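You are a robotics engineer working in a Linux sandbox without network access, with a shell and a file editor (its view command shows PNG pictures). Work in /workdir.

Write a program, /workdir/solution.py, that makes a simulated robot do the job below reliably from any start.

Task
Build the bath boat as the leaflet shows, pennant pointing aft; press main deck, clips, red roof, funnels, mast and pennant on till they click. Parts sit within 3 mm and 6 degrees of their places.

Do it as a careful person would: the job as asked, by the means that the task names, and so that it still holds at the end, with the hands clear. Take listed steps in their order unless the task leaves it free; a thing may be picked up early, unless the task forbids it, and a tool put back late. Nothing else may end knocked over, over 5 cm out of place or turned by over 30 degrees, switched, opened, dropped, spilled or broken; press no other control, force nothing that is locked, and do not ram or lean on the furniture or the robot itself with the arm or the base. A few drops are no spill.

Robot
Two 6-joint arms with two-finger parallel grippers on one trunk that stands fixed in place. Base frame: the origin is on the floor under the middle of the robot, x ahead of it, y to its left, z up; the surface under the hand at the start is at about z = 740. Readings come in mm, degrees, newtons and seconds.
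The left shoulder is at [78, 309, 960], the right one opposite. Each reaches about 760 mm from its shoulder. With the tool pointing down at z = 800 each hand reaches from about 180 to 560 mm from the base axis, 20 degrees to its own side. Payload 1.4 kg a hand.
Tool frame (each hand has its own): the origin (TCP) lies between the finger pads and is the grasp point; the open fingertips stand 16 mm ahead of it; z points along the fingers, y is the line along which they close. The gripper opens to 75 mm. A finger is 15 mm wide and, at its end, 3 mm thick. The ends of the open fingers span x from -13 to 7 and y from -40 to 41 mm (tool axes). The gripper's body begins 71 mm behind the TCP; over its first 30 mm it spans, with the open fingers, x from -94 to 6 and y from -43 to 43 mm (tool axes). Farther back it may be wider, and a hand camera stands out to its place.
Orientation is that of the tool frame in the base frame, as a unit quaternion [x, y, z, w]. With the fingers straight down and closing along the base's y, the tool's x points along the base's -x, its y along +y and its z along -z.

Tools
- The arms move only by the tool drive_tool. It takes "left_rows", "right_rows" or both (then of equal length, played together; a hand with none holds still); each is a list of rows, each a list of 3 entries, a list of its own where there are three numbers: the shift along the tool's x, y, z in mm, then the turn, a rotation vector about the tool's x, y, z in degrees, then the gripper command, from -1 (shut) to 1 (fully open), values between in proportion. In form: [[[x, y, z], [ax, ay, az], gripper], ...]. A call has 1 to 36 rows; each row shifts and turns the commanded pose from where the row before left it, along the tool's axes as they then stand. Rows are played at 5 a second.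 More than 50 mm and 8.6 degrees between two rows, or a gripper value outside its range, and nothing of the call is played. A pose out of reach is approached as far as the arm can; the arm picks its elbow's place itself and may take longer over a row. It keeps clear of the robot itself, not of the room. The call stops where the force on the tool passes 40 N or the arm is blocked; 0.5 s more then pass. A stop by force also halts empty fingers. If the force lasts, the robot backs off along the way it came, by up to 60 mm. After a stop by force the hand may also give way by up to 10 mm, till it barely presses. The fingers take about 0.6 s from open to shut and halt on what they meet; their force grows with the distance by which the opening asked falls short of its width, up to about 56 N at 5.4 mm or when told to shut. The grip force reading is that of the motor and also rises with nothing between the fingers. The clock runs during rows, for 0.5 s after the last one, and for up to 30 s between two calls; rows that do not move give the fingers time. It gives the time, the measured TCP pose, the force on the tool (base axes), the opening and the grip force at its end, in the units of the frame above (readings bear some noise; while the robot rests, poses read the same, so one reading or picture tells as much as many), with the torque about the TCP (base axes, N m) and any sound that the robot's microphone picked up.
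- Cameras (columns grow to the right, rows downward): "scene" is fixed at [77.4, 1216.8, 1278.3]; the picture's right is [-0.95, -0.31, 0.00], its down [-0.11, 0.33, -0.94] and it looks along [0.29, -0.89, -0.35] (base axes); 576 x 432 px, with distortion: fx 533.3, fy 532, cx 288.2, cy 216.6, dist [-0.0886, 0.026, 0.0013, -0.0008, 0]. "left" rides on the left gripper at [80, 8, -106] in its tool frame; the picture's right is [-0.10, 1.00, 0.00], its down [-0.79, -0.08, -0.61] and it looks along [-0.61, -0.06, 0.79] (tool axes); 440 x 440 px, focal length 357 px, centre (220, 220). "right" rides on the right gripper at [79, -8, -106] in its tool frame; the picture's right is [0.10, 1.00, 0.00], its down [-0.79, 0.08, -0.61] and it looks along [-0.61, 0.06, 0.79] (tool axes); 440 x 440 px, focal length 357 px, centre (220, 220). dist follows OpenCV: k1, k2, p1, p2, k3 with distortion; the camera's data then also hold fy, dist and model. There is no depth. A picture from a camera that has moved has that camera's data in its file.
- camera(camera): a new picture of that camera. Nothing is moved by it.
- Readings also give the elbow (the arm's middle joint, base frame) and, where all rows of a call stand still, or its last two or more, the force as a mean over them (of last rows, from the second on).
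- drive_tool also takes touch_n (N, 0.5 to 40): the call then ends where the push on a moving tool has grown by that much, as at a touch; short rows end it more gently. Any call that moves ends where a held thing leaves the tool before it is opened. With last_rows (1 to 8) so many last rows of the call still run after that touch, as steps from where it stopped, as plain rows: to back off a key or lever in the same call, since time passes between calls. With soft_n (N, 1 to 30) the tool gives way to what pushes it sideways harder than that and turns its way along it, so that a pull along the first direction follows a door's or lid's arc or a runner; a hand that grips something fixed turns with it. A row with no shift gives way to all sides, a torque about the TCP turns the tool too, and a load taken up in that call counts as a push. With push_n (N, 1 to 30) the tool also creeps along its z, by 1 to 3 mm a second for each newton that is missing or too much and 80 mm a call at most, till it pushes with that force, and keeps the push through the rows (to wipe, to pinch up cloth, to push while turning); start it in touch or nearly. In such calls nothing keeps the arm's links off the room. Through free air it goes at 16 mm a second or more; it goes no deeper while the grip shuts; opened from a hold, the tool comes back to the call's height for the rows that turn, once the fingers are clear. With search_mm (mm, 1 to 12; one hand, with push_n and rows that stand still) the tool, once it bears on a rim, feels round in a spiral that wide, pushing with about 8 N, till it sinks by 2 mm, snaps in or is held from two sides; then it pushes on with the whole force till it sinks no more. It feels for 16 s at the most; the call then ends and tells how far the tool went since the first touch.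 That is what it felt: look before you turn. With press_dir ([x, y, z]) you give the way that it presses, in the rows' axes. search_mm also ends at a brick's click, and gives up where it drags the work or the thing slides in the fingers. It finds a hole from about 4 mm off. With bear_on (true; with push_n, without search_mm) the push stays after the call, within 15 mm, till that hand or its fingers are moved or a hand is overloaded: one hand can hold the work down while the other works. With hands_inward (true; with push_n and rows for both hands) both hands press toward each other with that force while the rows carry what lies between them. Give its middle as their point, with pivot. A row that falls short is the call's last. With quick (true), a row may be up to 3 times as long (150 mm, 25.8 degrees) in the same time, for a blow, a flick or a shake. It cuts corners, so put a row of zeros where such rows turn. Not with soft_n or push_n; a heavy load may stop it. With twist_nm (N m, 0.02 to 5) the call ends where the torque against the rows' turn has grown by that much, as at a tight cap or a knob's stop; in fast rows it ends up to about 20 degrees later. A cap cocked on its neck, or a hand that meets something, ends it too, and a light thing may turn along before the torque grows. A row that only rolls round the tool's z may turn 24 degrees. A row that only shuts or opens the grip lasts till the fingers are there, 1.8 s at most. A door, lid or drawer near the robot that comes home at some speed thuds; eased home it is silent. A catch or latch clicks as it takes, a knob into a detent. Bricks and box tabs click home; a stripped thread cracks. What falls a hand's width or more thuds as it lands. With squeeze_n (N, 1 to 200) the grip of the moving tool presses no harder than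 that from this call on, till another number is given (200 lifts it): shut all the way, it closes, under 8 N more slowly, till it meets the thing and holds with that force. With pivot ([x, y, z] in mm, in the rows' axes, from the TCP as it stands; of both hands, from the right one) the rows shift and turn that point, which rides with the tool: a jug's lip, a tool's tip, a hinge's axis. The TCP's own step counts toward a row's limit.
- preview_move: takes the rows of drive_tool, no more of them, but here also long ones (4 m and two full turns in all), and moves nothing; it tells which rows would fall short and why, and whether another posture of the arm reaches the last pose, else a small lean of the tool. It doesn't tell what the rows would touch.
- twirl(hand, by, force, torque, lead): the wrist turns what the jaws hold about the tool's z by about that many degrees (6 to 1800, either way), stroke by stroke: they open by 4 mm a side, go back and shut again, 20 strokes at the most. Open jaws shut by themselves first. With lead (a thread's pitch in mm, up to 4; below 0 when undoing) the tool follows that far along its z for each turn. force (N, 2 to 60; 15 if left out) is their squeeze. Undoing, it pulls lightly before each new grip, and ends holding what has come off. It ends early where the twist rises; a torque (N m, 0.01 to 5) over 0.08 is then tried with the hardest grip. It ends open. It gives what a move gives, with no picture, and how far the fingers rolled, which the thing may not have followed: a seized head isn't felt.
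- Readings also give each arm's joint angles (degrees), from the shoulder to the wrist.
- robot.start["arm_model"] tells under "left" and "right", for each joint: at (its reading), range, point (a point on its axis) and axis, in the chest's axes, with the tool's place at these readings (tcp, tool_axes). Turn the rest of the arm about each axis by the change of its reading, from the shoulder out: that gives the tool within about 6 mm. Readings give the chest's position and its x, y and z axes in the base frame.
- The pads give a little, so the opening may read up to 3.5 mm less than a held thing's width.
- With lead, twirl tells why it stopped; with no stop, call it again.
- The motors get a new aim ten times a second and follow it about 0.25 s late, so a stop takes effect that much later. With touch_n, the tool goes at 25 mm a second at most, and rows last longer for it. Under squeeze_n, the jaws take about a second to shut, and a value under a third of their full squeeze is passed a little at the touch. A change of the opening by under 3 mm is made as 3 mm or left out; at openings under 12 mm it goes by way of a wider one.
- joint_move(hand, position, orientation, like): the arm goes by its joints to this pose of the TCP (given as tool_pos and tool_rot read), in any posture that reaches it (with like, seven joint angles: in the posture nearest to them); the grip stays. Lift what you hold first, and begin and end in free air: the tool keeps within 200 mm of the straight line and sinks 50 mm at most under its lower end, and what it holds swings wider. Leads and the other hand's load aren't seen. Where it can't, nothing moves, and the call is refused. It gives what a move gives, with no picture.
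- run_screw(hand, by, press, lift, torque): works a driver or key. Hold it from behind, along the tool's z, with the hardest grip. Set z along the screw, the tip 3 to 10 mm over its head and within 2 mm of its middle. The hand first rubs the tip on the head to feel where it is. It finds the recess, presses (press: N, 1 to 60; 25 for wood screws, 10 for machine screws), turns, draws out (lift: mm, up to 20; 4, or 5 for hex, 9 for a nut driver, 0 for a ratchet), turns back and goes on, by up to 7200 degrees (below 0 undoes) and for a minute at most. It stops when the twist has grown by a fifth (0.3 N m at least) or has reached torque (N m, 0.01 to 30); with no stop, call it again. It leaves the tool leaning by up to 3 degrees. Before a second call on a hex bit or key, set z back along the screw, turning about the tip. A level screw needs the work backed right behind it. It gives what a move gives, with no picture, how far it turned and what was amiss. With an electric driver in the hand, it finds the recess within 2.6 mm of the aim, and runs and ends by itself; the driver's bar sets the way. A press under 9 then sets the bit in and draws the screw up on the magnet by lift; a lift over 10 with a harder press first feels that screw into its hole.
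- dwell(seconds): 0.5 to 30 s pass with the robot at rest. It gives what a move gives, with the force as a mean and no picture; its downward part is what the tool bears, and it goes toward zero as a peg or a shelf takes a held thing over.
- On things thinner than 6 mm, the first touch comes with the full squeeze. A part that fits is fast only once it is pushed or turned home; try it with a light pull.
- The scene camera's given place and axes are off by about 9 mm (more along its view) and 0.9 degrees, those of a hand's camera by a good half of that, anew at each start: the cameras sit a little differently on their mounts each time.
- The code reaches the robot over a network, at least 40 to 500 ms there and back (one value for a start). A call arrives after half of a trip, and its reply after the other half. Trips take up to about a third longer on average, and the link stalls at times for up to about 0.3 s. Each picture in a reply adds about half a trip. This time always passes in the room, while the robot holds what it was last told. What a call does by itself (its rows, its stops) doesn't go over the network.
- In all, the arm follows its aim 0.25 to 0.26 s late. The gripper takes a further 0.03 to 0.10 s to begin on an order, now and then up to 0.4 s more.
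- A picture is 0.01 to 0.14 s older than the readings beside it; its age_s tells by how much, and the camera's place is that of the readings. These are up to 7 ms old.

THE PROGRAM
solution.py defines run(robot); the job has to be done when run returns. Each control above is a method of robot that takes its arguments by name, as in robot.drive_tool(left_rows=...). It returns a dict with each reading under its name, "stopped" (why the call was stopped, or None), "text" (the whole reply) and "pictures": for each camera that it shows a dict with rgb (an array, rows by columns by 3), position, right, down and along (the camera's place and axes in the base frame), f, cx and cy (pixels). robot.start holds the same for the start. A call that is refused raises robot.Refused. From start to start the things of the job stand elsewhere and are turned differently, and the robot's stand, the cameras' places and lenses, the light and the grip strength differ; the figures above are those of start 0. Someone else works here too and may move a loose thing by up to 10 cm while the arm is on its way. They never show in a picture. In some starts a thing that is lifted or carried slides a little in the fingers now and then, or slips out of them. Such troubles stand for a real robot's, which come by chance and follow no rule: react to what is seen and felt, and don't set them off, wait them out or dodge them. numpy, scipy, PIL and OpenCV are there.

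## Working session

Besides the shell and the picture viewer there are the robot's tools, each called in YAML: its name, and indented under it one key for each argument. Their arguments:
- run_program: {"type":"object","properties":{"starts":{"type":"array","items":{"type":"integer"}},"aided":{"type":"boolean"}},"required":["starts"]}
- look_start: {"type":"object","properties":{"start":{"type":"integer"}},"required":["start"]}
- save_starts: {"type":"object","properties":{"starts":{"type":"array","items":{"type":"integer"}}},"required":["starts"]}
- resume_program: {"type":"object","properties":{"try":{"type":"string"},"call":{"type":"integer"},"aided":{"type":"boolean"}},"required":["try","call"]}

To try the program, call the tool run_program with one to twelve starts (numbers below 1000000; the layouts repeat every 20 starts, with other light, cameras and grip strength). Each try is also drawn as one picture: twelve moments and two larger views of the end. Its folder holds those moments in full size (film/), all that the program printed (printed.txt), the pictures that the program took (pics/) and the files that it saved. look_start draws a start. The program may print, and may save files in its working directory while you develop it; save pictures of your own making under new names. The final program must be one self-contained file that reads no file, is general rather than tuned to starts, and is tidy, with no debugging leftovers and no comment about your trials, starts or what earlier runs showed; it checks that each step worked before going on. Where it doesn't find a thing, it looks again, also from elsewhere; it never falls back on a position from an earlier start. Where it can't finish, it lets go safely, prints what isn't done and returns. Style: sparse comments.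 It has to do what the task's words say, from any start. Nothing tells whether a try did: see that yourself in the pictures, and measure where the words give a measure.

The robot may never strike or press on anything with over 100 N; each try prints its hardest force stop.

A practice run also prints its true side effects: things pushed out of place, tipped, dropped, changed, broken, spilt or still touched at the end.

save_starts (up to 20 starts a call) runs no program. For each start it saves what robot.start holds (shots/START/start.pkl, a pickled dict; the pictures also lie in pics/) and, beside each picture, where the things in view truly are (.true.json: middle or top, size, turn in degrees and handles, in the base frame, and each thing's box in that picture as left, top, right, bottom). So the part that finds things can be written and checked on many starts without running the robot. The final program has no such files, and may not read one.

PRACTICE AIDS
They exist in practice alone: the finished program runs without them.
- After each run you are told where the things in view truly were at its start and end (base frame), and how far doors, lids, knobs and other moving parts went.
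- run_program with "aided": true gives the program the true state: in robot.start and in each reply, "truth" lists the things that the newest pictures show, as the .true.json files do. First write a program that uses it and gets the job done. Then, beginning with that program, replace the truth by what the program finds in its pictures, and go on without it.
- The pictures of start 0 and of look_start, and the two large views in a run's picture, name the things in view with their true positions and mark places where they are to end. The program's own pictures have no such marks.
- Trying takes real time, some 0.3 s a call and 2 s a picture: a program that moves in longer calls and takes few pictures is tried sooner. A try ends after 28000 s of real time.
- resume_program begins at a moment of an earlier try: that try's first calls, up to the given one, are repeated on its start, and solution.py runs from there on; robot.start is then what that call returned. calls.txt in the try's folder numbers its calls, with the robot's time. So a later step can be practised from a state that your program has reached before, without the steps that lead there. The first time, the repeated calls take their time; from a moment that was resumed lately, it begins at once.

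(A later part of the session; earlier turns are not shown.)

```bash
cd /workdir; wc -l src/*.py dev/*.py; cat src/world.py
```

```text
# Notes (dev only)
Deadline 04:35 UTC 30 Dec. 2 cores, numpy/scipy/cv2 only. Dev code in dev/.
    94 src/geo.py
   302 src/job.py
    50 src/kin.py
   147 src/parts.py
   142 src/plan.py
   250 src/vis.py
   439 src/world.py
    14 dev/crop.py
    35 dev/dbg.py
   104 dev/hook.py
    18 dev/lm.py
    23 dev/mk.py
    16 dev/mont.py
    11 dev/p.py
     8 dev/r1.py
    72 dev/refine.py
    26 dev/t1.py
    21 dev/t10.py
    31 dev/t2.py
    22 dev/t5.py
    18 dev/t6.py
    42 dev/t7.py
    38 dev/t8.py
    19 dev/t9.py
    23 dev/te.py
    15 dev/tm.py
    10 dev/tr.py
    15 dev/v.py
  2005 total
from kin import *

# Doubts of an arm's readings: joint offsets, shift of its base, sag, place of the fingers, play of the joints.
ARM_DOUBT = np.r_[0.6, 1.0, 1.0, 2.5, 1.5, 2.0, 8.0, 3.0, 3.0, 0.7, 0.7, 1.2, 1.5, [1.0] * 3, [0.4] * 3, [0.13] * 6]
LOOSE = (30, 30, 0.5, 0.4, 0.4, 30)
SLIP, JOLT, ASKEW = (3, 0.3, 3, 1.5, 8, 1.5), (4, 4, 1, 1, 1, 2), (4, 4, 3, 5, 5, 6)
GOOD_FIT, FIRST_FIT, SURE_FIT = 0.38, 0.5, 0.72


def spread(T, sigma, frame=None):
    """Covariance, in the frame T, of moves along the base's axes or along those of another frame."""
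    B = adjoint(inv(T) @ (pose(p=T[:3, 3]) if frame is None else frame))
    return B * np.square(sigma) @ B.T


class Frame:
    pose = np.eye(4)

    def lever(self, size):
        return np.zeros((6, size))


TABLE_TOP = Frame()


class Thing:
    def __init__(self, kind, key, first):
        self.kind, self.key, self.slot = kind, key, slice(first, first + 6)
        self.shape = SHAPES[kind]
        self.parent, self.local = None, np.eye(4)
        self.placed, self.trust = False, 0.0
        self.least_share = 0.3 if self.shape.radius > 100 else 0.6

    @property
    def pose(self):
        return self.parent.pose @ self.local

    def lever(self, size):
        """How the pose, in its own frame, follows the estimated quantities."""
        M = adjoint(inv(self.local)) @ self.parent.lever(size)
        M[:, self.slot] += np.eye(6)
        return M

    def adjust(self, step):
        self.local = self.local @ twist(step[self.slot])

    def rests_on(self, other):
        return self is other or isinstance(self.parent, Thing) and self.parent.rests_on(other)

    def meets(self, shape, T):
        between = inv(self.pose) @ T
        return any((np.abs(apply(place, a.skin[::5]) - b.centre) < np.ptp(b.V, axis=0) / 2).all(1).mean() > 0.04
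                   for a, b, place in ((shape, self.shape, between), (self.shape, shape, inv(between))))


class Hand:
    """Where a hand truly is: its reading, put right by the estimated errors of its arm."""

    def __init__(self, side, first):
        self.side, self.slot = side, slice(first, first + len(ARM_DOUBT))
        self.errors = np.zeros(len(ARM_DOUBT))
        self.read = self.pose = self.mount = np.eye(4)
        self.opening = 75.0
        self.warmth = np.zeros(1)

    def loads(self, T):
        axes, points, _ = posture(self.side, T)
        return axes, points, (np.cross(apply(T, [-40, 0, -110]) - points, -UP) * axes).sum(1)[1:5] / 300

    def truly(self, T):
        axes, points, load = self.loads(T)
        e = self.errors
        T = bent(T, axes, points, e[:6] + e[19:] + np.r_[0, load * e[9:13], 0])
        return pose(p=e[6:9]) @ T @ twist(e[13:19])

    def reading_for(self, T):
        read = T
        for _ in range(4):
            read = read @ twist(untwist(inv(self.truly(read)) @ T))
        return read

    def lever(self, size):
        axes, points, load = self.loads(self.read)
        R = self.read[:3, :3]
        J = np.c_[np.radians(np.cross(axes, self.read[:3, 3] - points)) @ R, axes @ R].T
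        M = np.zeros((6, size))
        M[:, self.slot] = np.hstack([J, np.r_[R.T, np.zeros((3, 3))], J[:, 1:5] * load, np.eye(6), J])
        return M

    def adjust(self, step):
        self.errors = self.errors + step[self.slot]
        self.pose = self.truly(self.read)


class World:
    """Kalman filter over the errors of both arms and the poses of all parts."""

    def __init__(self):
        n = len(ARM_DOUBT)
        self.hands = {'left': Hand('left', 0), 'right': Hand('right', n)}
        kinds = ['hull'] + [step[1] for step in STEPS]
        self.things = [Thing(kind, f'{kind} {i}', 2 * n + 6 * i) for i, kind in enumerate(kinds)]
        self.hull, self.stands = self.things[0], np.zeros((0, 3))
        self.size = 2 * n + 6 * len(kinds)
        self.cov = np.diag(np.r_[ARM_DOUBT, ARM_DOUBT, np.zeros(6 * len(kinds))] ** 2)

    def known(self):
        return [thing for thing in self.things if thing.parent]

    def boat(self):
        return [thing for thing in self.known() if thing.rests_on(self.hull)]

    def note(self, reply):
        for side, hand in self.hands.items():
            read = pose(Rotation.from_quat(reply[side + '_tool_rot']).as_matrix(), reply[side + '_tool_pos'])
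            moved = norm(untwist(inv(hand.read) @ read) * [1, 1, 1, 4, 4, 4])
            if moved > 0.4:
                keep, play = np.exp(-moved / 12), np.arange(hand.slot.stop - 6, hand.slot.stop)
                hand.errors[-6:] *= keep
                self.cov[play] *= keep
                self.cov[:, play] *= keep
                drift = (0.015 * ARM_DOUBT[:-6]) ** 2 * min(moved, 300) / 100
                self.cov[hand.slot, hand.slot] += np.diag(np.r_[drift, (1 - keep ** 2) * ARM_DOUBT[-6:] ** 2])
            hand.read, hand.opening = read, reply[side + '_opening']
            hand.pose = hand.truly(read)

    def doubt(self, thing, sigma, frame=None):
        self.cov[thing.slot, thing.slot] += spread(thing.pose, sigma, frame)

    def put(self, thing, parent, T, sigma, frame=None):
        thing.parent, thing.local = parent, inv(parent.pose) @ T
        self.cov[thing.slot], self.cov[:, thing.slot] = 0, 0
        self.doubt(thing, sigma, frame)

    def relative(self, thing, other):
        """Pose of a thing as seen from a hand or another thing, its lever and its covariance."""
        T = inv(other.pose) @ thing.pose
        M = thing.lever(self.size) - adjoint(inv(T)) @ other.lever(self.size)
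        return T, M, M @ self.cov @ M.T + 1e-6 * np.eye(6)

    def fuse(self, thing, hand, seen, H):
        for _ in range(2):
            T, M, S = self.relative(thing, hand)
            step = self.cov @ M.T @ np.linalg.solve(S, untwist(inv(T) @ seen))
            for item in self.known() + list(self.hands.values()):
                item.adjust(step)
        gain = M @ self.cov
        self.cov = self.cov - gain.T @ np.linalg.solve(np.eye(6) + H @ S, H) @ gain
        self.cov = (self.cov + self.cov.T) / 2


class Fit:
    def __init__(self, T, H=None, score=0.0, points=0, strain=0.0):
        self.T, self.H, self.score, self.points, self.strain = T, H, score, points, strain
        self.good = score > GOOD_FIT and strain < 40
        self.merit = score * np.exp(-0.005 * strain)


class View:
    """One picture of a hand's camera, and the fitting of parts to it."""

    def __init__(self, world, hand, rgb):
        if len(hand.warmth) < 20000:
            hand.warmth = np.r_[hand.warmth, warmth_of(rgb)]
        self.world, self.hand, self.picture = world, hand, Picture(rgb, np.median(hand.warmth))
        self.gripper = gripper_shape(hand.opening), inv(hand.mount)
        self.seen, self.missed = {}, set()

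    def from_base(self):
        return inv(self.hand.pose @ self.hand.mount)

    def scene(self):
        C = self.from_base()
        return {'gripper': self.gripper, **{t.key: (t.shape, C @ t.pose) for t in self.world.known()}}

    def edges(self, group, T, scene):
        """The visible edge points of things that move as one, in the frame of the first, which is at T."""
        places = [inv(group[0].pose) @ thing.pose for thing in group] if group[1:] else [np.eye(4)]
        scene = {**scene, **{thing.key: (thing.shape, T @ place) for thing, place in zip(group, places)}}
        step = np.clip(group[0].shape.radius * FOCAL / max(T[2, 3], 50) / 25, 2.0, 5.0)
        tables = [visible_edges(thing.key, scene, self.from_base()[:3, 2], step) for thing in group]
        for s, place in zip(tables, places):
            s['P'] = apply(place, s['P'])
        return {key: np.concatenate([s[key] for s in tables]) for key in tables[0]}

    def starts(self, s, T, S):
        """Poses to fit from: the best places on a grid over the directions in which the prior is widest."""
        s = pick(s, slice(None, None, len(s['P']) // 130 + 1))
        uv = project(apply(T, s['P']))
        axes = np.linalg.cholesky(S).T
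        moves = np.array([project(apply(T @ twist(0.01 * v), s['P'])) - uv for v in axes]) / 0.01
        across = (moves * s['n']).sum(2)
        ways = np.linalg.svd(across)[0].T
        spreads = np.percentile(np.abs(ways @ across), 92, axis=1)
        grids = [np.arange(-n, n + 1) * step / max(spread, 0.1)
                 for spread, step, most in zip(spreads, (2.5, 2.5, 5), (16, 16, 2))
                 for n in [int(min(2.5 * spread / step, most))]]
        steps = np.stack(np.meshgrid(*grids), -1).reshape(-1, 3)
        steps = steps[norm(steps) < 3]
        score = self.picture.agreement(s, uv[:, None] + np.einsum('gk,knd->ngd', steps @ ways[:3], moves, optimize=True))
        score *= np.exp(-0.025 * norm(steps) ** 2)
        found, least = [], 0.8 * score.max()
        while len(found) < 3 and score.max() > least:
            best = steps[score.argmax()]
            found.append(T @ twist(best @ ways[:3] @ axes))
            score[norm((steps - best) * spreads[:3]) < 6] = 0
        return found, max(min(spreads[0], 2.5), spreads[3])

    def refine(self, group, T, prior, S, scene, reaches):
        stiffness, s, laid = np.linalg.inv(S), None, T
        for reach in reaches:
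            if s is None or np.abs(project(apply(T, s['P'])) - project(apply(laid, s['P']))).max() > 3:
                s, laid = self.edges(group, T, scene), T
                if len(s['P']) < 12:
                    return Fit(T)
            offset, strength = self.picture.match(s, project(apply(T, s['P'])), reach)
            H, g = edge_terms(s, T, offset, edge_weight(offset, strength, reach), group[0].kind not in SYMMETRY)
            T = T @ twist(np.linalg.solve(H + stiffness, g + stiffness @ untwist(inv(T) @ prior)))
        weight = np.where(s['inner'] == s['outer'], 0.5, 1.0)
        score = np.average(strength * np.exp(-0.5 * (offset / 1.1) ** 2), weights=weight)
        error = untwist(inv(prior) @ T)
        return Fit(T, H, score, len(offset), error @ stiffness @ error)

    def fit(self, group, prior, S, scene, near=False):
        """The pose near a prior one (camera frame, covariance S) at which the edges match best."""
        s = self.edges(group, prior, scene)
        if len(s['P']) < 12:
            return Fit(prior)
        starts, slack = ([], 2) if near else self.starts(s, prior, S)
        reaches = [r for r in (9, 6, 4) if r < 2.5 * slack] + [3, 2, 2]
        fits = [self.refine(group, T, prior, S, scene, reaches) for T in starts or [prior]]
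        for fit in fits:
            fit.merit *= min(fit.points / len(s['P']), 1) ** 0.5
        return max(fits, key=lambda fit: fit.merit)

    def follow(self, thing, jolts=(), riders=(), near=False):
        """Fit a thing where it is expected; with jolts (covariances), also try whether it has been shifted."""
        T, _, S = self.world.relative(thing, self.hand)
        group, prior, scene = [thing, *riders], inv(self.hand.mount) @ T, self.scene()
        fit, shifted = self.fit(group, prior, S, scene, near), 0
        for jolt, doubtful in zip(jolts if fit.points else (), (0.8, 0.5)):
            other = self.fit(group, prior, S + jolt, scene) if fit.merit < doubtful else fit
            if other.good and other.merit > 1.1 * fit.merit and other.points > 25:
                fit, shifted = other, jolt
        if fit.good:
            H = np.linalg.solve(np.eye(6) + fit.H * np.repeat([0.4, 0.2], 3) ** 2, fit.H) if riders else fit.H
            self.world.cov[thing.slot, thing.slot] += shifted
            self.world.fuse(thing, self.hand, self.hand.mount @ fit.T, H)
            self.seen[thing] = fit
            self.missed.discard(thing)
        elif thing not in self.seen and fit.points > 25:
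            if riders and fit.points > 150 or self.share(thing, prior) > thing.least_share:
                self.missed.add(thing)
        return fit

    def share(self, thing, T):
        """The part of a thing that lies in the picture and is not hidden."""
        X = apply(T, thing.shape.skin[::len(thing.shape.skin) // 60])
        uv = project(X)
        depth = cast(uv, {key: item for key, item in self.scene().items() if key != thing.key})[0]
        return (in_frame(uv) & (depth > X[:, 2] - 2)).mean()

    def showing(self, things):
        """Those of the things that lie in the picture, the largest first."""
        def size(thing):
            T = self.from_base() @ thing.pose
            uv = np.clip(project(apply(T, thing.shape.V)), 0, SIDE)
            return np.ptp(uv, axis=0).prod() * (apply(T, thing.shape.centre)[2] > 20 - 0.5 * thing.shape.radius)

        return sorted((thing for thing in things if size(thing) > 400), key=size, reverse=True)

    def follow_boat(self, suspects):
        world, hull = self.world, self.world.hull
        riders = [t for t in world.boat() if t.placed and t not in suspects and t.kind != 'wheel']
        world.doubt(hull, (0.3, 0.3, 0, 0, 0, 0.2))
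        T, _, S = world.relative(hull, self.hand)
        here = self.fit([hull, *riders], inv(self.hand.mount) @ T, S, self.scene())
        if here.merit < 0.65 and (here.points > 100 or not hull.trust):
            guess, there = self.relocate([hull, *riders])
            if there.score > max(FIRST_FIT, 1.2 * here.score) and there.points > max(100, here.points / 2):
                if self.adopt(hull, guess, there, riders):
                    return
        self.follow(hull, [spread(hull.pose, JOLT)], self.showing(riders))

    def follow_all(self, suspects=()):
        """Fit all known things: first the load, then the boat as a whole, then the rest."""
        world, hull, grip = self.world, self.world.hull, self.hand.pose @ at(*FINGERTIP)
        for thing in world.things:
            if thing.parent is self.hand:
                world.doubt(thing, np.multiply(SLIP, 0.08), grip)
                self.follow(thing, [spread(thing.pose, np.multiply(SLIP, k), grip) for k in (1, 2.5)])
        if hull.parent and (self.showing([hull]) or not hull.trust):
            self.follow_boat(suspects)
        for thing in self.showing(world.known()):
            if thing.parent is TABLE_TOP and thing is not hull:
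                world.doubt(thing, (0.15, 0.15, 0, 0, 0, 12 / thing.shape.radius))
            elif not (thing.rests_on(hull) and hull in self.seen and world.boat()[1:]):
                continue
            if thing.kind == 'wheel':
                world.doubt(thing, (0, 0, 0, 0, 6, 0), thing.pose)
            self.follow(thing, [spread(thing.pose, np.multiply(ASKEW, k)) for k in (1, 2) if thing in suspects])
        for thing in world.known():
            if thing in self.seen:
                score = self.seen[thing].score
                thing.trust = (thing.trust + score) / 2 if thing.trust else score
            elif thing in self.missed and thing.parent is TABLE_TOP:
                if not thing.trust and thing is not hull:
                    thing.parent = None
                thing.trust = 0.0

    def relocate(self, group):
        """Look for the boat, with all that is on it, round its last place: a guess, and the fit from it."""
        C, hull, scene = self.from_base(), group[0], self.scene()
        points = np.vstack([apply(thing.pose, thing.shape.skin[::9]) for thing in group])
        X = apply(C, points)
        depth, _, colour, _ = cast(project(X), {thing.key: scene[thing.key] for thing in group})
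        use = (np.abs(depth - X[:, 2]) < 2) & (colour != COLOURS.index('tan'))
        local, colour = apply(inv(hull.pose), points[use]), colour[use]
        hidden = [item for key, item in scene.items() if key not in [thing.key for thing in group]]
        like = self.picture.like - self.picture.like.mean((1, 2), keepdims=True) - 0.3
        like *= 1 - np.max([silhouette(*item) for item in hidden], 0)
        options = []
        for dx, dy, turn in product(range(-120, 121, 8), range(-120, 121, 8), (-8, 0, 8)):
            T = pose(p=(dx, dy, 0)) @ hull.pose @ at(yaw=turn)
            uv = project(apply(C @ T, local))
            inside = in_frame(uv)
            x, y = uv[inside].astype(int).T
            options.append((like[colour[inside], y, x].sum(), T))
        guesses = []
        for score, T in sorted(options, key=lambda option: -option[0])[:60]:
            if score > 0 and len(guesses) < 3 and all(norm((T - other)[:3, 3]) > 20 for other in guesses):
                guesses.append(T)
        fits = [(T, self.fit(group, C @ T, spread(T, (6, 6, 1.5, 0.7, 0.7, 4)), scene)) for T in guesses]
        return max(fits, key=lambda option: option[1].score, default=(None, Fit(None)))

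    def adopt(self, thing, guess, fit, riders=()):
        """Take a thing to rest where a fit puts it, at the height and tilt of the guess, if the picture bears it out."""
        world, T = self.world, inv(self.from_base()) @ fit.T
        before = thing.parent, thing.local, world.cov.copy()
        centre = apply(guess, thing.shape.centre)
        spot = self.on_plane(project(apply(fit.T, thing.shape.centre)), centre[2])
        world.put(thing, TABLE_TOP, at(*spot, yaw_of(T @ inv(guess))) @ at(*-centre) @ guess, LOOSE)
        if thing.kind == 'wheel':
            world.doubt(thing, (0, 0, 0, 0, 10, 0), thing.pose)
        if self.follow(thing, riders=self.showing(riders), near=True).good:
            thing.trust = fit.score
            return True
        thing.parent, thing.local, world.cov = before
        return False

    def on_plane(self, uv, z):
        C = self.hand.pose @ self.hand.mount
        ray = C[:3, :3] @ rays(np.asarray(uv, float))
        return C[:3, 3] + ray * (z - C[2, 3]) / min(ray[2], -0.05)

    def guesses(self, thing, rests, free):
        """Poses on the table at which the thing would fill a patch of its colour, best first."""
        shape, C = thing.shape, self.from_base()
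        like = cv2.resize(self.picture.like[shape.colours[0]], None, fx=0.5, fy=0.5, interpolation=cv2.INTER_AREA) * free
        _, _, stats, middles = cv2.connectedComponentsWithStats((like > 0.5).astype(np.uint8))
        like, free = (np.pad(a, 110).astype(np.float32) for a in (like, free))
        found = []
        for patch, (area, middle) in enumerate(zip(stats[1:, 4], middles[1:] * 2 + 0.5)):
            for rest, turns in rests if area > 12 else ():
                centre = apply(rest, shape.centre)
                spot = self.on_plane(middle, centre[2])
                across = shape.radius * FOCAL / 2 / apply(C, spot)[2]
                for yaw in turns if reachable(spot, shape) and across > 6 and 0.08 < area / across ** 2 < 8 else ():
                    T = at(*spot, yaw) @ at(*-centre) @ rest
                    mask = silhouette(shape, C @ T, shape.colours[0], 2)
                    x, y, w, h = cv2.boundingRect(mask)
                    inside = np.pad(mask[y:y + h, x:x + w], 3)
                    around = cv2.dilate(inside, np.ones((7, 7), np.uint8)) - inside
                    m = int(min(0.5 * across + 2, 100))
                    window = np.s_[y + 107 - m:y + 113 + h + m, x + 107 - m:x + 113 + w + m]
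                    hit, shown, spill = (cv2.matchTemplate(a[window], b.astype(np.float32), cv2.TM_CCORR)
                                         for a, b in ((like, inside), (free, inside), (like, around)))
                    score = hit / (np.maximum(shown, 0.5 * inside.sum()) + spill + 0.3 * np.maximum(area - hit, 1))
                    dy, dx = np.unravel_index(score.argmax(), score.shape)
                    moved = self.on_plane(middle + 2 * np.array([dx - m, dy - m]), centre[2])
                    found.append((score.max(), patch, pose(p=moved - spot) @ T))
        best = []
        for score, patch, T in sorted(found, key=lambda f: -f[0]):
            rivals = [other for origin, other in best if origin == patch]
            if score > 0.4 and len(rivals) < 4 and all(np.abs(untwist(inv(T) @ other)).max() > 25 for other in rivals):
                best.append((patch, T))
        return [T for _, T in best[:20]]

    def search(self):
        """Look for lost and doubtful things anywhere in the picture; where two claim one spot, the better fit wins."""
        world, C, claims = self.world, self.from_base(), []
        things = [t for t in world.things if t.trust < SURE_FIT and t.parent in (None, TABLE_TOP)
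                  and not (t is world.hull and (t.trust or world.boat()[1:]))]
        scene = {key: item for key, item in self.scene().items() if key not in [thing.key for thing in things]}
        free = 1 - np.max([silhouette(*item, shrink=2) for item in scene.values()], 0)
        for thing in {thing.kind: thing for thing in things}.values():
            for guess in self.guesses(thing, upright(thing.kind), free):
                fit = self.fit([thing], C @ guess, spread(guess, (5, 5, 3, 1.5, 1.5, 7)), scene)
                if fit.score > FIRST_FIT and fit.points >= 40 and self.share(thing, fit.T) > thing.least_share:
                    claims.append((thing.kind, guess, fit))
        for kind, guess, fit in sorted(claims, key=lambda claim: -claim[2].score):
            T = inv(C) @ fit.T
            clash = [thing for thing in world.known() if thing.trust and thing.meets(SHAPES[kind], T)]
            thing = min((t for t in things if t.kind == kind),
                        key=lambda t: (t not in clash, t.trust, norm((t.pose - T)[:3, 3]) if t.parent else 150))
            weaker = all(t in things and t.trust < fit.score - 0.08 for t in clash + [thing])
            if weaker and reachable(T[:3, 3], thing.shape) and self.adopt(thing, guess, fit):
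                for other in set(clash) - {thing}:
                    other.parent, other.trust = None, 0.0
                    self.seen.pop(other, None)


def reachable(spot, shape):
    return spot[0] > 150 and np.hypot(spot[0] - 60, abs(spot[1]) - 300) < 630 + shape.radius / 2


def upright(kind):
    period = SYMMETRY.get(kind, 0)
    turns = -90 + wrap(np.arange(0, max(period, 1), 10), max(period, 1))
    T = at(z=STAND_HEIGHT.get(kind, TRAY))
    return [(T @ pose(rot('y', roll)), turns) for roll in ((-20, 0, 20) if kind == 'wheel' else (0,))]


def find_mount(mount, pictures):
    """The camera's place on the hand, from the outline of the fingers at several openings."""
    T, stiffness = inv(mount), np.diag(np.array([6, 6, 6, 0.6, 0.6, 0.6]) ** -2.0)
    camera = adjoint(inv(mount))
    stiffness = camera.T @ stiffness @ camera
    for reach in (30, 24, 18, 12, 8, 6, 4, 3, 2, 2):
        H, g, scores = stiffness, stiffness @ untwist(inv(T) @ inv(mount)), []
        for picture, opening in pictures:
            s = visible_edges('gripper', {'gripper': (gripper_shape(opening), T)}, np.zeros(3))
            s = pick(s, s['outline'] & (s['sharp'][:, 2] > -40))
            offset, strength = picture.match(s, project(apply(T, s['P'])), reach)
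            terms = edge_terms(s, T, offset, edge_weight(offset, strength, reach))
            H, g = H + terms[0], g + terms[1]
            scores.append((strength * np.exp(-0.5 * offset ** 2)).mean())
        T = T @ twist(np.linalg.solve(H, g))
    return inv(T), np.mean(scores)
```

```bash
cd /workdir; cat src/plan.py; cat src/kin.py
```

```text
from world import *


def raised(T, by):
    return pose(p=(0, 0, by)) @ T


def facing(heading, pitch):
    return rot('z', heading) @ rot('y', -pitch) @ DOWN


def box_gap(points, low, high):
    return np.maximum(np.subtract(low, points), np.subtract(points, high)).max(1)


def clearance(hand, T, points, opening, closed=None, load=None):
    """Least distance from the gripper at pose T, and from its load, to the points and to the table."""
    corners = np.array([[5.1, 3, 16], [-2.7, 3, 16], [8, 4, 13], [-94, 30, -60], [12, 30, -60]]) + [0, opening / 2, 0]
    lens = apply(hand.mount, np.array([[x, y, z] for x in (-26, 26) for y in (-26, 26) for z in (-30, 5)]))
    gaps = [apply(T, np.vstack([corners, corners * [1, -1, 1], lens]))[:, 2].min() - TRAY]
    if load is not None:
        gaps.append(apply(T @ load.local, load.shape.V)[:, 2].min() - TRAY)
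    p = apply(inv(T), points[points[:, 2] > min(gaps) + TRAY - 30])
    if len(p):
        x, y, z = p[:, 0], np.abs(p[:, 1]), p[:, 2]
        far, outer = np.interp(z, FINGER[:, 0], FINGER[:, 2]), np.interp(z, FINGER[:, 0], FINGER[:, 4])
        inner = (opening if closed is None else closed) / 2
        gaps.append(np.max([z - 16, x - 8.5, (far - x) * 0.74, inner - y, (y - opening / 2 - outer) * 0.95], 0).min())
        gaps.append(box_gap(p, (-94, -65, -200), (12, 65, -60)).min())
        gaps.append(box_gap(apply(inv(hand.mount), p), (-26, -26, -30), (26, 26, 5)).min())
        if load is not None:
            gaps.append(box_gap(apply(inv(load.local), p), load.shape.V.min(0), load.shape.V.max(0)).min())
    return min(gaps)


def obstacles(world, without=(), near=None):
    things = [t for t in world.known() if t not in without and not isinstance(t.parent, Hand)]
    points = np.vstack([world.stands] + [apply(t.pose, t.shape.skin) for t in things])
    return points if near is None else points[norm(points - near[:3, 3]) < 190]


def margin(hand, T):
    return posture(hand.side, hand.reading_for(T))[2]


def bearing(side, point):
    x, y = np.subtract(point[:2], BASES[side][:2])
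    return np.degrees(np.arctan2(y, x))


def sweep(side, start, end):
    """Poses from one to the other, on an arc about the arm's base and without a turn past the wrist's stop."""
    base = BASES[side]

    def polar(T):
        x, y, z = T[:3, 3] - base
        heading = bearing(side, T[:3, 3])
        R = rot('z', -heading) @ T[:3, :3] @ DOWN
        lean = Rotation.from_matrix(R @ rot('z', -yaw_of(R))).as_rotvec(degrees=True)
        return np.r_[np.hypot(x, y), z, heading, yaw_of(R), lean]

    def cartesian(q):
        R = Rotation.from_rotvec(q[4:], degrees=True).as_matrix() @ rot('z', q[3]) @ DOWN
        return at(*base, q[2]) @ pose(R, (q[0], 0, q[1]))

    a, b = polar(start), polar(end)
    n = int(max(norm(start[:3, 3] - end[:3, 3]) / 30, norm((b - a)[3:]) / 12)) + 1
    return [cartesian(a + (b - a) * k / n) for k in range(1, n + 1)]


def within_reach(hand, T):
    """The pose, leaned about the fingertips as far as the arm needs."""
    tip, best = apply(T, FINGERTIP), (-np.inf, T)
    heading = rot('z', bearing(hand.side, tip))
    for lean in (0, 4, -4, 8, -8, 14, -14, 20, 28, 36, 45):
        R = heading @ rot('y', -lean) @ heading.T
        leaned = pose(R, tip - R @ tip) @ T
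        best = max(best, (margin(hand, leaned), leaned), key=lambda option: option[0])
        if best[0] > 4:
            break
    return best[1]


def route(world, hand, goal, load=None, opening=75):
    """Up, over and down, as low as keeps the hand and its load clear of everything."""
    points = obstacles(world)
    for height in np.arange(min(hand.pose[2, 3], goal[2, 3]), 1000, 12):
        start, end = (raised(T, max(height - T[2, 3], 0)) for T in (hand.pose, goal))
        path = [start] + sweep(hand.side, start, end)
        if all(clearance(hand, T, points, opening, 0, load) > 12 for T in path):
            path = [within_reach(hand, T) for T in path]
            if all(clearance(hand, T, points, opening, 0, load) > 10 for T in path):
                break
    return [path[0], *path, path[-1], goal] if path[-1][2, 3] > goal[2, 3] + 3 else [path[0], *path[:-1], goal]


def viewpoint(world, hand, spot, distance=270, turn=0, load=None):
    """A pose from which a spot shows just below the fingers, or None."""
    heading = bearing(hand.side, spot) + turn
    points = obstacles(world)
    for pitch in range(10, 50, 5):
        R = facing(heading, pitch)
        T = pose(R, spot - R @ apply(hand.mount, distance * unit(np.array([0, -0.32, 1]))))
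        if margin(hand, T) > 10 and clearance(hand, T, points, 75, 0, load) > 20:
            return T
    return None


class Grasp:
    def __init__(self, hand, hold, width, opening, spin, cost):
        self.hand, self.hold, self.width, self.opening, self.spin, self.cost = hand, hold, width, opening, spin, cost


def plan_grasp(world, thing, goal, spins=(0,)):
    """The best way for either hand to hold a thing both where it is and where it is to go."""
    ends = thing.pose, goal
    others = [obstacles(world, [thing], T) for T in ends]
    options = []
    for rank, (point, width, headings) in enumerate(GRIPS[thing.kind]):
        for heading, pitch, hand in product(headings, range(-5, 50, 5), world.hands.values()):
            R = facing(heading, pitch)
            hold = pose(R, point - R @ FINGERTIP)
            room = posture(hand.side, thing.pose @ hold)[2]
            for spin in spins if room > 0 else ():
                least = min(room, posture(hand.side, goal @ at(yaw=spin) @ hold)[2])
                if least > 0:
                    cost = rank + abs(pitch - 8) / 15 + 75 / (least + 4) + abs(spin) / 60
                    options.append(Grasp(hand, hold, width, min(width + 14, 75), spin, cost))
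    best = None
    for grasp in sorted(options, key=lambda g: g.cost):
        if best and grasp.cost > best.cost:
            break
        tools = thing.pose @ grasp.hold, goal @ at(yaw=grasp.spin) @ grasp.hold
        if min(margin(grasp.hand, raised(T, by)) for T in tools for by in (0, 45)) < 5:
            continue
        gap = min(clearance(grasp.hand, raised(T, by), points, grasp.opening, grasp.width - 3) + 5 * (by > 0)
                  for T, points in zip(tools, others) for by in (0, 20))
        grasp.cost += 0.6 * max(6 - gap, 0)
        grasp.gap = gap
        if gap > 0.5 and (best is None or grasp.cost < best.cost):
            best = grasp
    return best
from parts import *

UP = np.array([0.0, 0.0, 1.0])
DOWN = np.diag([-1.0, 1.0, -1.0])
BASES = {'left': np.array([60.0, 300.0, 960.0]), 'right': np.array([60.0, -300.0, 960.0])}
UPPER_ARM, FOREARM = 264.0, 252.3
JOINT_STIFFNESS = np.array([6.0, 7.0, 5.5, 0.2, 0.2, 0.17])  # N m per degree


def posture(side, T):
    """Axes of the six joints, points on them, and the least margin to a limit (degrees or mm)."""
    base = BASES[side]
    x, _, z = T[:3, :3].T
    wrist = apply(T, [-44, 0, -166.5])
    out = unit((wrist - base) * [1, 1, 0])
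    across = np.array([-out[1], out[0], 0])
    link = unit(z - across * (across @ z))
    knuckle, shoulder = wrist - 73.8 * link, base + 20 * out
    span = norm(knuckle - shoulder)
    rise = np.arctan2(knuckle[2] - shoulder[2], (knuckle - shoulder) @ out)
    rise += np.arccos(np.clip((UPPER_ARM ** 2 + span ** 2 - FOREARM ** 2) / (2 * UPPER_ARM * span), -1, 1))
    elbow = shoulder + UPPER_ARM * (np.cos(rise) * out + np.sin(rise) * UP)
    fore = unit(knuckle - elbow)
    sway = (link @ out) * -UP + link[2] * out
    pitch = np.degrees(np.arctan2(fore @ -sway, fore @ link))
    roll = np.degrees(np.arctan2(np.cross(sway, x) @ z, sway @ x))
    off_body = (apply(T, [[80, 0, -106], [0, 0, 0]])[:, ::2] - [[192, 878], [230, 870]]).max(1).min()
    margin = min(UPPER_ARM + FOREARM - span, span - 200, 88 - abs(pitch - 13.75), 118 - abs(roll),
                 70 - abs(np.degrees(np.arcsin(across @ z))), off_body)
    axes = np.array([UP, across, across, across, sway, z])
    return axes, np.array([base, shoulder, elbow, knuckle, wrist, wrist]), margin


def bent(T, axes, points, degrees):
    turns = Rotation.from_rotvec(axes * degrees[:, None], degrees=True).as_matrix()
    for R, point in zip(turns[::-1], points[::-1]):
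        T = pose(R, point - R @ point) @ T
    return T


def give(side, T, point):
    """Degrees by which each joint yields per newton of a downward push at a point."""
    axes, points, _ = posture(side, T)
    return np.cross(axes, point - points) @ -UP / 1000 / JOINT_STIFFNESS


def straining(side, T, point, force, share=0.7):
    """The aim at which a hand that is held at T pushes straight down at a point."""
    axes, points, _ = posture(side, T)
    return bent(T, axes, points, force * give(side, T, point) * np.repeat([1, share], 3))
```

```bash
cd /workdir; cat src/job.py
```

```text
from plan import *

SHUT = -1.0
BERTH = at(325, 15, TABLE, -90)
SURVEY = {'right': [(450, -330), (600, -330), (600, -190), (450, -190)],
          'left': [(450, 430), (600, 420), (600, 290), (450, 290), (520, 80)]}
FARTHER = {'right': [(380, -80), (560, -60), (680, -250), (520, -450), (330, -420), (300, -230)],
           'left': [(620, 120), (680, 350), (540, 540), (340, 500), (310, 300), (380, 120)]}


class Mishap(Exception):
    pass


def grip_for(opening):
    return float(np.clip(opening / 37.5 - 1, -1, 1))


class Builder:
    def __init__(self, robot):
        self.robot, self.world = robot, World()
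        self.world.note(robot.start)
        self.reply = robot.start
        self.grips = {side: 1.0 for side in self.world.hands}
        self.named = {'hull': self.world.hull}
        self.aims, self.clicked, self.steadying, self.grasp = {}, False, None, None

    def load(self, hand):
        return next((thing for thing in self.world.things if thing.parent is hand), None)

    def other(self, hand):
        return next(other for other in self.world.hands.values() if other is not hand)

    def drive(self, hand, path=(), grip=None, step=40, rest=0, touching=False):
        """Move through true poses in straight lines, then stand still for some rows.

        In free air a move starts from the reading; after a touch it starts from where the arm was aimed."""
        if grip is not None:
            self.grips[hand.side] = grip
        grip, rows, here = self.grips[hand.side], [], self.aims.pop(hand.side, hand.read)
        for target in map(hand.reading_for, path):
            move = untwist(inv(here) @ target)
            n = int(max(norm(move[:3]) / step, norm(move[3:]) / 8)) + 1
            shift = move[:3] / n
            for _ in range(n):
                rows.append([shift.tolist(), (move[3:] / n).tolist(), grip])
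                shift = shift @ twist(move / n)[:3, :3]
            here = target
        rows += [[[0, 0, 0], [0, 0, 0], grip]] * max(rest, not rows)
        for k in range(0, len(rows), 36):
            before = hand.pose
            self.reply = self.robot.drive_tool(**{hand.side + '_rows': rows[k:k + 36]})
            self.world.note(self.reply)
            self.clicked |= 'snap' in self.reply.get('heard', '')
            self.check_hold(hand, before)
            if self.reply['stopped']:
                return False
        if touching:
            self.aims[hand.side] = here
        return True

    def check_hold(self, hand, before):
        load = self.load(hand)
        if load and (hand.opening < self.grasp.width - 6 or 'left' in (self.reply['stopped'] or '')):
            spot = load.pose[:3, 3]
            self.world.put(load, TABLE_TOP, at(*spot[:2], TRAY, yaw_of(load.pose)), LOOSE)
            load.lost = True
            raise Mishap(f'the {load.kind} slipped out of the fingers')

    def force(self, hand):
        return np.array(self.reply.get(hand.side + '_mean force', self.reply[hand.side + '_contact_force']))

    def settle(self, hand, target, point=FINGERTIP, tolerance=0.6, tries=5):
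        for _ in range(tries):
            miss = apply(target, point) - apply(hand.pose, point)
            if norm(untwist(inv(hand.pose) @ target)[3:]) > 1.0:
                self.drive(hand, [target])
            elif norm(miss * [1, 1, 0.4]) > tolerance:
                self.drive(hand, [pose(p=0.7 * miss) @ hand.pose])
            else:
                break

    def travel(self, hand, goal, grip=None):
        for _ in range(3):
            load = self.load(hand)
            self.drive(hand, route(self.world, hand, goal, load, hand.opening if load else 75), grip, 35 if load else 45)
            if norm(untwist(inv(hand.pose) @ goal) * [1, 1, 1, 2, 2, 2]) < 15:
                return
            self.drive(hand, rest=4)
        raise Mishap(f'the {hand.side} arm does not get to its goal')

    def picture(self, hand):
        return self.robot.camera(camera=hand.side)['pictures'][hand.side]

    def look(self, hand, suspect=None):
        view = View(self.world, hand, self.picture(hand)['rgb'])
        view.follow_all(suspect)
        for thing in self.world.things:
            if thing in view.seen:
                thing.lost = False
            elif thing in view.missed and thing.parent is TABLE_TOP:
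                thing.lost = True
        view.search([thing for thing in self.world.things if thing.lost])
        return view

    def calibrate(self, hand):
        self.drive(hand, sweep(hand.side, hand.pose, pose(facing(0, -10), (300, BASES[hand.side][1], 900))))
        shots = []
        for grip in (-1.0, 0.0, 1.0):
            self.drive(hand, grip=grip, rest=1)
            shots.append((self.picture(hand), hand.opening))
        given = shots[-1][0]
        axes = Rotation.from_matrix(np.c_[given['right'], given['down'], given['along']]).as_matrix()
        hand.mount, score = find_mount(inv(hand.read) @ pose(axes, given['position']),
                                       [(Picture(shot['rgb']), opening) for shot, opening in shots])
        return score

    def park(self, hand):
        if self.steadying is hand:
            self.steadying = None
            self.drive(hand, [raised(hand.pose, 35)], step=12)
        goal = pose(facing(0, 5), (300, 1.25 * BASES[hand.side][1], 930))
        if norm(hand.pose[:3, 3] - goal[:3, 3]) > 20:
            self.travel(hand, goal, None if self.load(hand) else 1.0)

    def peer(self, hand, spot, distance=270, turn=0):
        T = viewpoint(self.world, hand, np.array([*spot[:2], TRAY]), distance, turn, self.load(hand))
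        if T is not None:
            self.park(self.other(hand))
            self.travel(hand, T, None if self.load(hand) else 1.0)
            self.look(hand)

    def find(self, thing):
        """Look for a thing round the place where it was last, then over the whole table."""
        x, y = thing.pose[:2, 3] if thing.parent else (500, 0)
        near = [(x + dx, y + dy) for dx, dy in ((0, 0), (0, 80), (0, -80), (80, 0), (-80, 0))]
        rest = [spot for spots in (SURVEY, FARTHER) for side in spots for spot in spots[side]]
        for spot in near + sorted(rest, key=lambda spot: np.hypot(spot[0] - x, spot[1] - y)):
            if not thing.lost:
                return
            self.peer(self.world.hands['left' if spot[1] > 40 else 'right'], spot)
        if thing.lost:
            raise Mishap(f'the {thing.kind} is not to be seen')

    def take(self, thing, grasp):
        hand, planned = grasp.hand, thing.pose
        self.travel(hand, raised(thing.pose @ grasp.hold, 45), 1.0)
        if thing not in self.look(hand, thing).seen:
            thing.lost = True
        if thing.lost or norm(apply(thing.pose, thing.shape.centre) - apply(planned, thing.shape.centre)) > 12:
            raise Mishap(f'the {thing.kind} is not where it was')
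        self.drive(hand, [raised(thing.pose @ grasp.hold, 25)], grip_for(grasp.opening), rest=1)
        self.drive(hand, [thing.pose @ grasp.hold], step=12)
        self.look(hand, thing)
        if norm((thing.pose @ grasp.hold - hand.pose)[:3, 3]) < 9:
            self.settle(hand, thing.pose @ grasp.hold, tolerance=1.0)
            self.drive(hand, grip=SHUT, rest=4)
        if not -4.5 < hand.opening - grasp.width < 2:
            self.drive(hand, grip=grip_for(grasp.opening), rest=3)
            self.drive(hand, [raised(hand.pose, 45)], step=15)
            raise Mishap(f'the fingers missed the {thing.kind}')
        local = inv(hand.pose) @ thing.pose
        point = apply(grasp.hold, FINGERTIP)
        across = local[:3, :3] @ grasp.hold[:3, 1]
        tip = apply(local, point)
        R = Rotation.align_vectors([[0, 1, 0]], [across])[0].as_matrix() @ local[:3, :3]
        self.world.put(thing, hand, hand.pose @ pose(R, tip * [1, 0, 1] - R @ point),
                       (0.5, 0.3, 0.5, 0.8, 1.0, 0.8), hand.pose @ at(*FINGERTIP))
        self.grasp, thing.placed, thing.lost = grasp, False, False

    def release(self, hand, thing, parent, T, sigma):
        self.world.put(thing, parent, T, sigma)
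        self.drive(hand, grip=grip_for(self.grasp.opening), rest=3, touching=True)
        self.drive(hand, [raised(hand.pose, 45)], step=15)

    def berth(self):
        hull = self.world.hull
        self.find(hull)
        grasp = plan_grasp(self.world, hull, BERTH)
        if grasp is None:
            raise Mishap('the hull is out of reach')
        hand = grasp.hand
        self.park(self.other(hand))
        self.take(hull, grasp)
        midway = at(BERTH[0, 3] + 15, hull.pose[1, 3], TABLE, yaw_of(hull.pose))
        self.drive(hand, [raised(T @ inv(hull.local), 1.5) for T in (hull.pose, midway, BERTH)], step=20)
        self.release(hand, hull, TABLE_TOP, at(*hull.pose[:2, 3], TABLE, yaw_of(hull.pose)), (5, 5, 0.3, 0.2, 0.2, 3))
        self.look(hand)
        if hull.lost or norm((hull.pose - BERTH)[:3, 3]) > 25:
            raise Mishap('the hull is not at its berth')

    def steady(self, hand):
        """Hold the bow down, so that pressing on the stern's forks does not tip the boat."""
        def tool(lift):
            R = facing(0, 5)
            return pose(R, apply(self.named['deck'].pose, (65, 0, 4.3 + lift)) - R @ FINGERTIP)

        self.travel(hand, tool(40), 1.0)
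        self.look(hand)
        self.drive(hand, [tool(10)], SHUT, step=10, rest=2)
        self.settle(hand, tool(8), tolerance=1.5)
        self.drive(hand, [tool(-8)], step=4, rest=2, touching=True)
        self.steadying = hand

    def fetch(self, thing, step):
        name, kind, base, place, depth, clicks = step
        self.find(thing)
        spins = (0,) if kind in SYMMETRY or 'sailor' in kind else (0, 30, -30, 60, -60)
        if kind == 'wheel':
            ups = [thing.local @ pose(rot('y', a)) for a in range(0, 360, 60)]
            thing.local = max(ups, key=lambda T: T[2, 2])
        grasp = plan_grasp(self.world, thing, self.named[base].pose @ at(*place), spins)
        if grasp is None:
            raise Mishap(f'there is no way to grip the {name}')
        hand = grasp.hand
        if self.steadying is hand:
            self.park(hand)
        if kind != 'clip':
            self.park(self.other(hand))
        elif not self.steadying:
            self.steady(self.other(hand))
        self.take(thing, grasp)
        self.drive(hand, [raised(hand.pose, 30)], step=12)
        self.look(hand)

    def insert(self, thing, step):
        name, kind, base, place, depth, clicks = step
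        world, support, hand = self.world, self.named[base], thing.parent

        def goal():
            return support.pose @ at(*place, self.grasp.spin)

        def tool(lift):
            return raised(goal(), lift) @ inv(thing.local)

        def height():
            return thing.pose[2, 3] - goal()[2, 3]

        self.travel(hand, tool(depth + 18))
        if world.hull not in self.look(hand).seen:
            raise Mishap('the boat is not where it was')
        self.drive(hand, [tool(depth + 4)], step=10)
        self.look(hand)
        self.clicked = False
        for k in range(10):
            shift = pose(p=0.5 * np.sqrt(max(k - 1, 0)) * rot('z', 137.5 * k)[0])
            self.settle(hand, shift @ tool(depth + 2.2), thing.local[:3, 3], 0.5, 5)
            start = raised(hand.pose, -height())
            self.drive(hand, [raised(start, max(depth - 6, -3))], step=3, rest=1, touching=True)
            if height() < depth - 2:
                self.drive(hand, [raised(start, -3)], step=4, rest=2, touching=True)
                break
            self.drive(hand, [shift @ tool(depth + 3)], step=5)
            self.look(hand)
        self.look(hand)
        for deeper in range(6, 28, 3) if clicks else ():
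            if self.clicked or self.force(hand)[2] > 33:
                break
            self.drive(hand, [raised(start, -deeper)], step=3, rest=2, touching=True)
        self.drive(hand, [raised(start, -0.5)], step=5, rest=1, touching=True)
        self.release(hand, thing, support, goal(), (0.7, 0.7, 1, 0.7, 0.7, 1))
        thing.placed, self.named[name] = True, thing
        world.doubt(world.hull, (1.5, 1.5, 0, 0, 0, 1))
        self.drive(hand, grip=1.0)
        self.look(hand, thing)

    def fit_part(self, step):
        spare = [thing for thing in self.world.things if thing.kind == step[1] and not thing.placed]
        thing = min(spare, key=lambda thing: thing.lost)
        if not isinstance(thing.parent, Hand):
            self.fetch(thing, step)
        self.insert(thing, step)

    def persist(self, action, *arguments):
        for _ in range(4):
            try:
                return action(*arguments)
            except Mishap as mishap:
                print(mishap)

    def build(self):
        world = self.world
        for hand in world.hands.values():
            self.calibrate(hand)
        for side, spots in SURVEY.items():
            for spot in spots:
                self.peer(world.hands[side], spot)
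        world.stands = np.vstack([world.stands] + [apply(at(*t.pose[:3, 3], yaw_of(t.pose)), CRADLE.skin)
                                                   for t in world.known() if t.kind == 'wheel'])
        self.persist(self.berth)
        self.assemble()

    def assemble(self):
        for step in STEPS:
            if step[0] not in self.named and step[2] in self.named:
                self.persist(self.fit_part, step)
        for hand in self.world.hands.values():
            self.park(hand)


def run(robot):
    Builder(robot).build()
```

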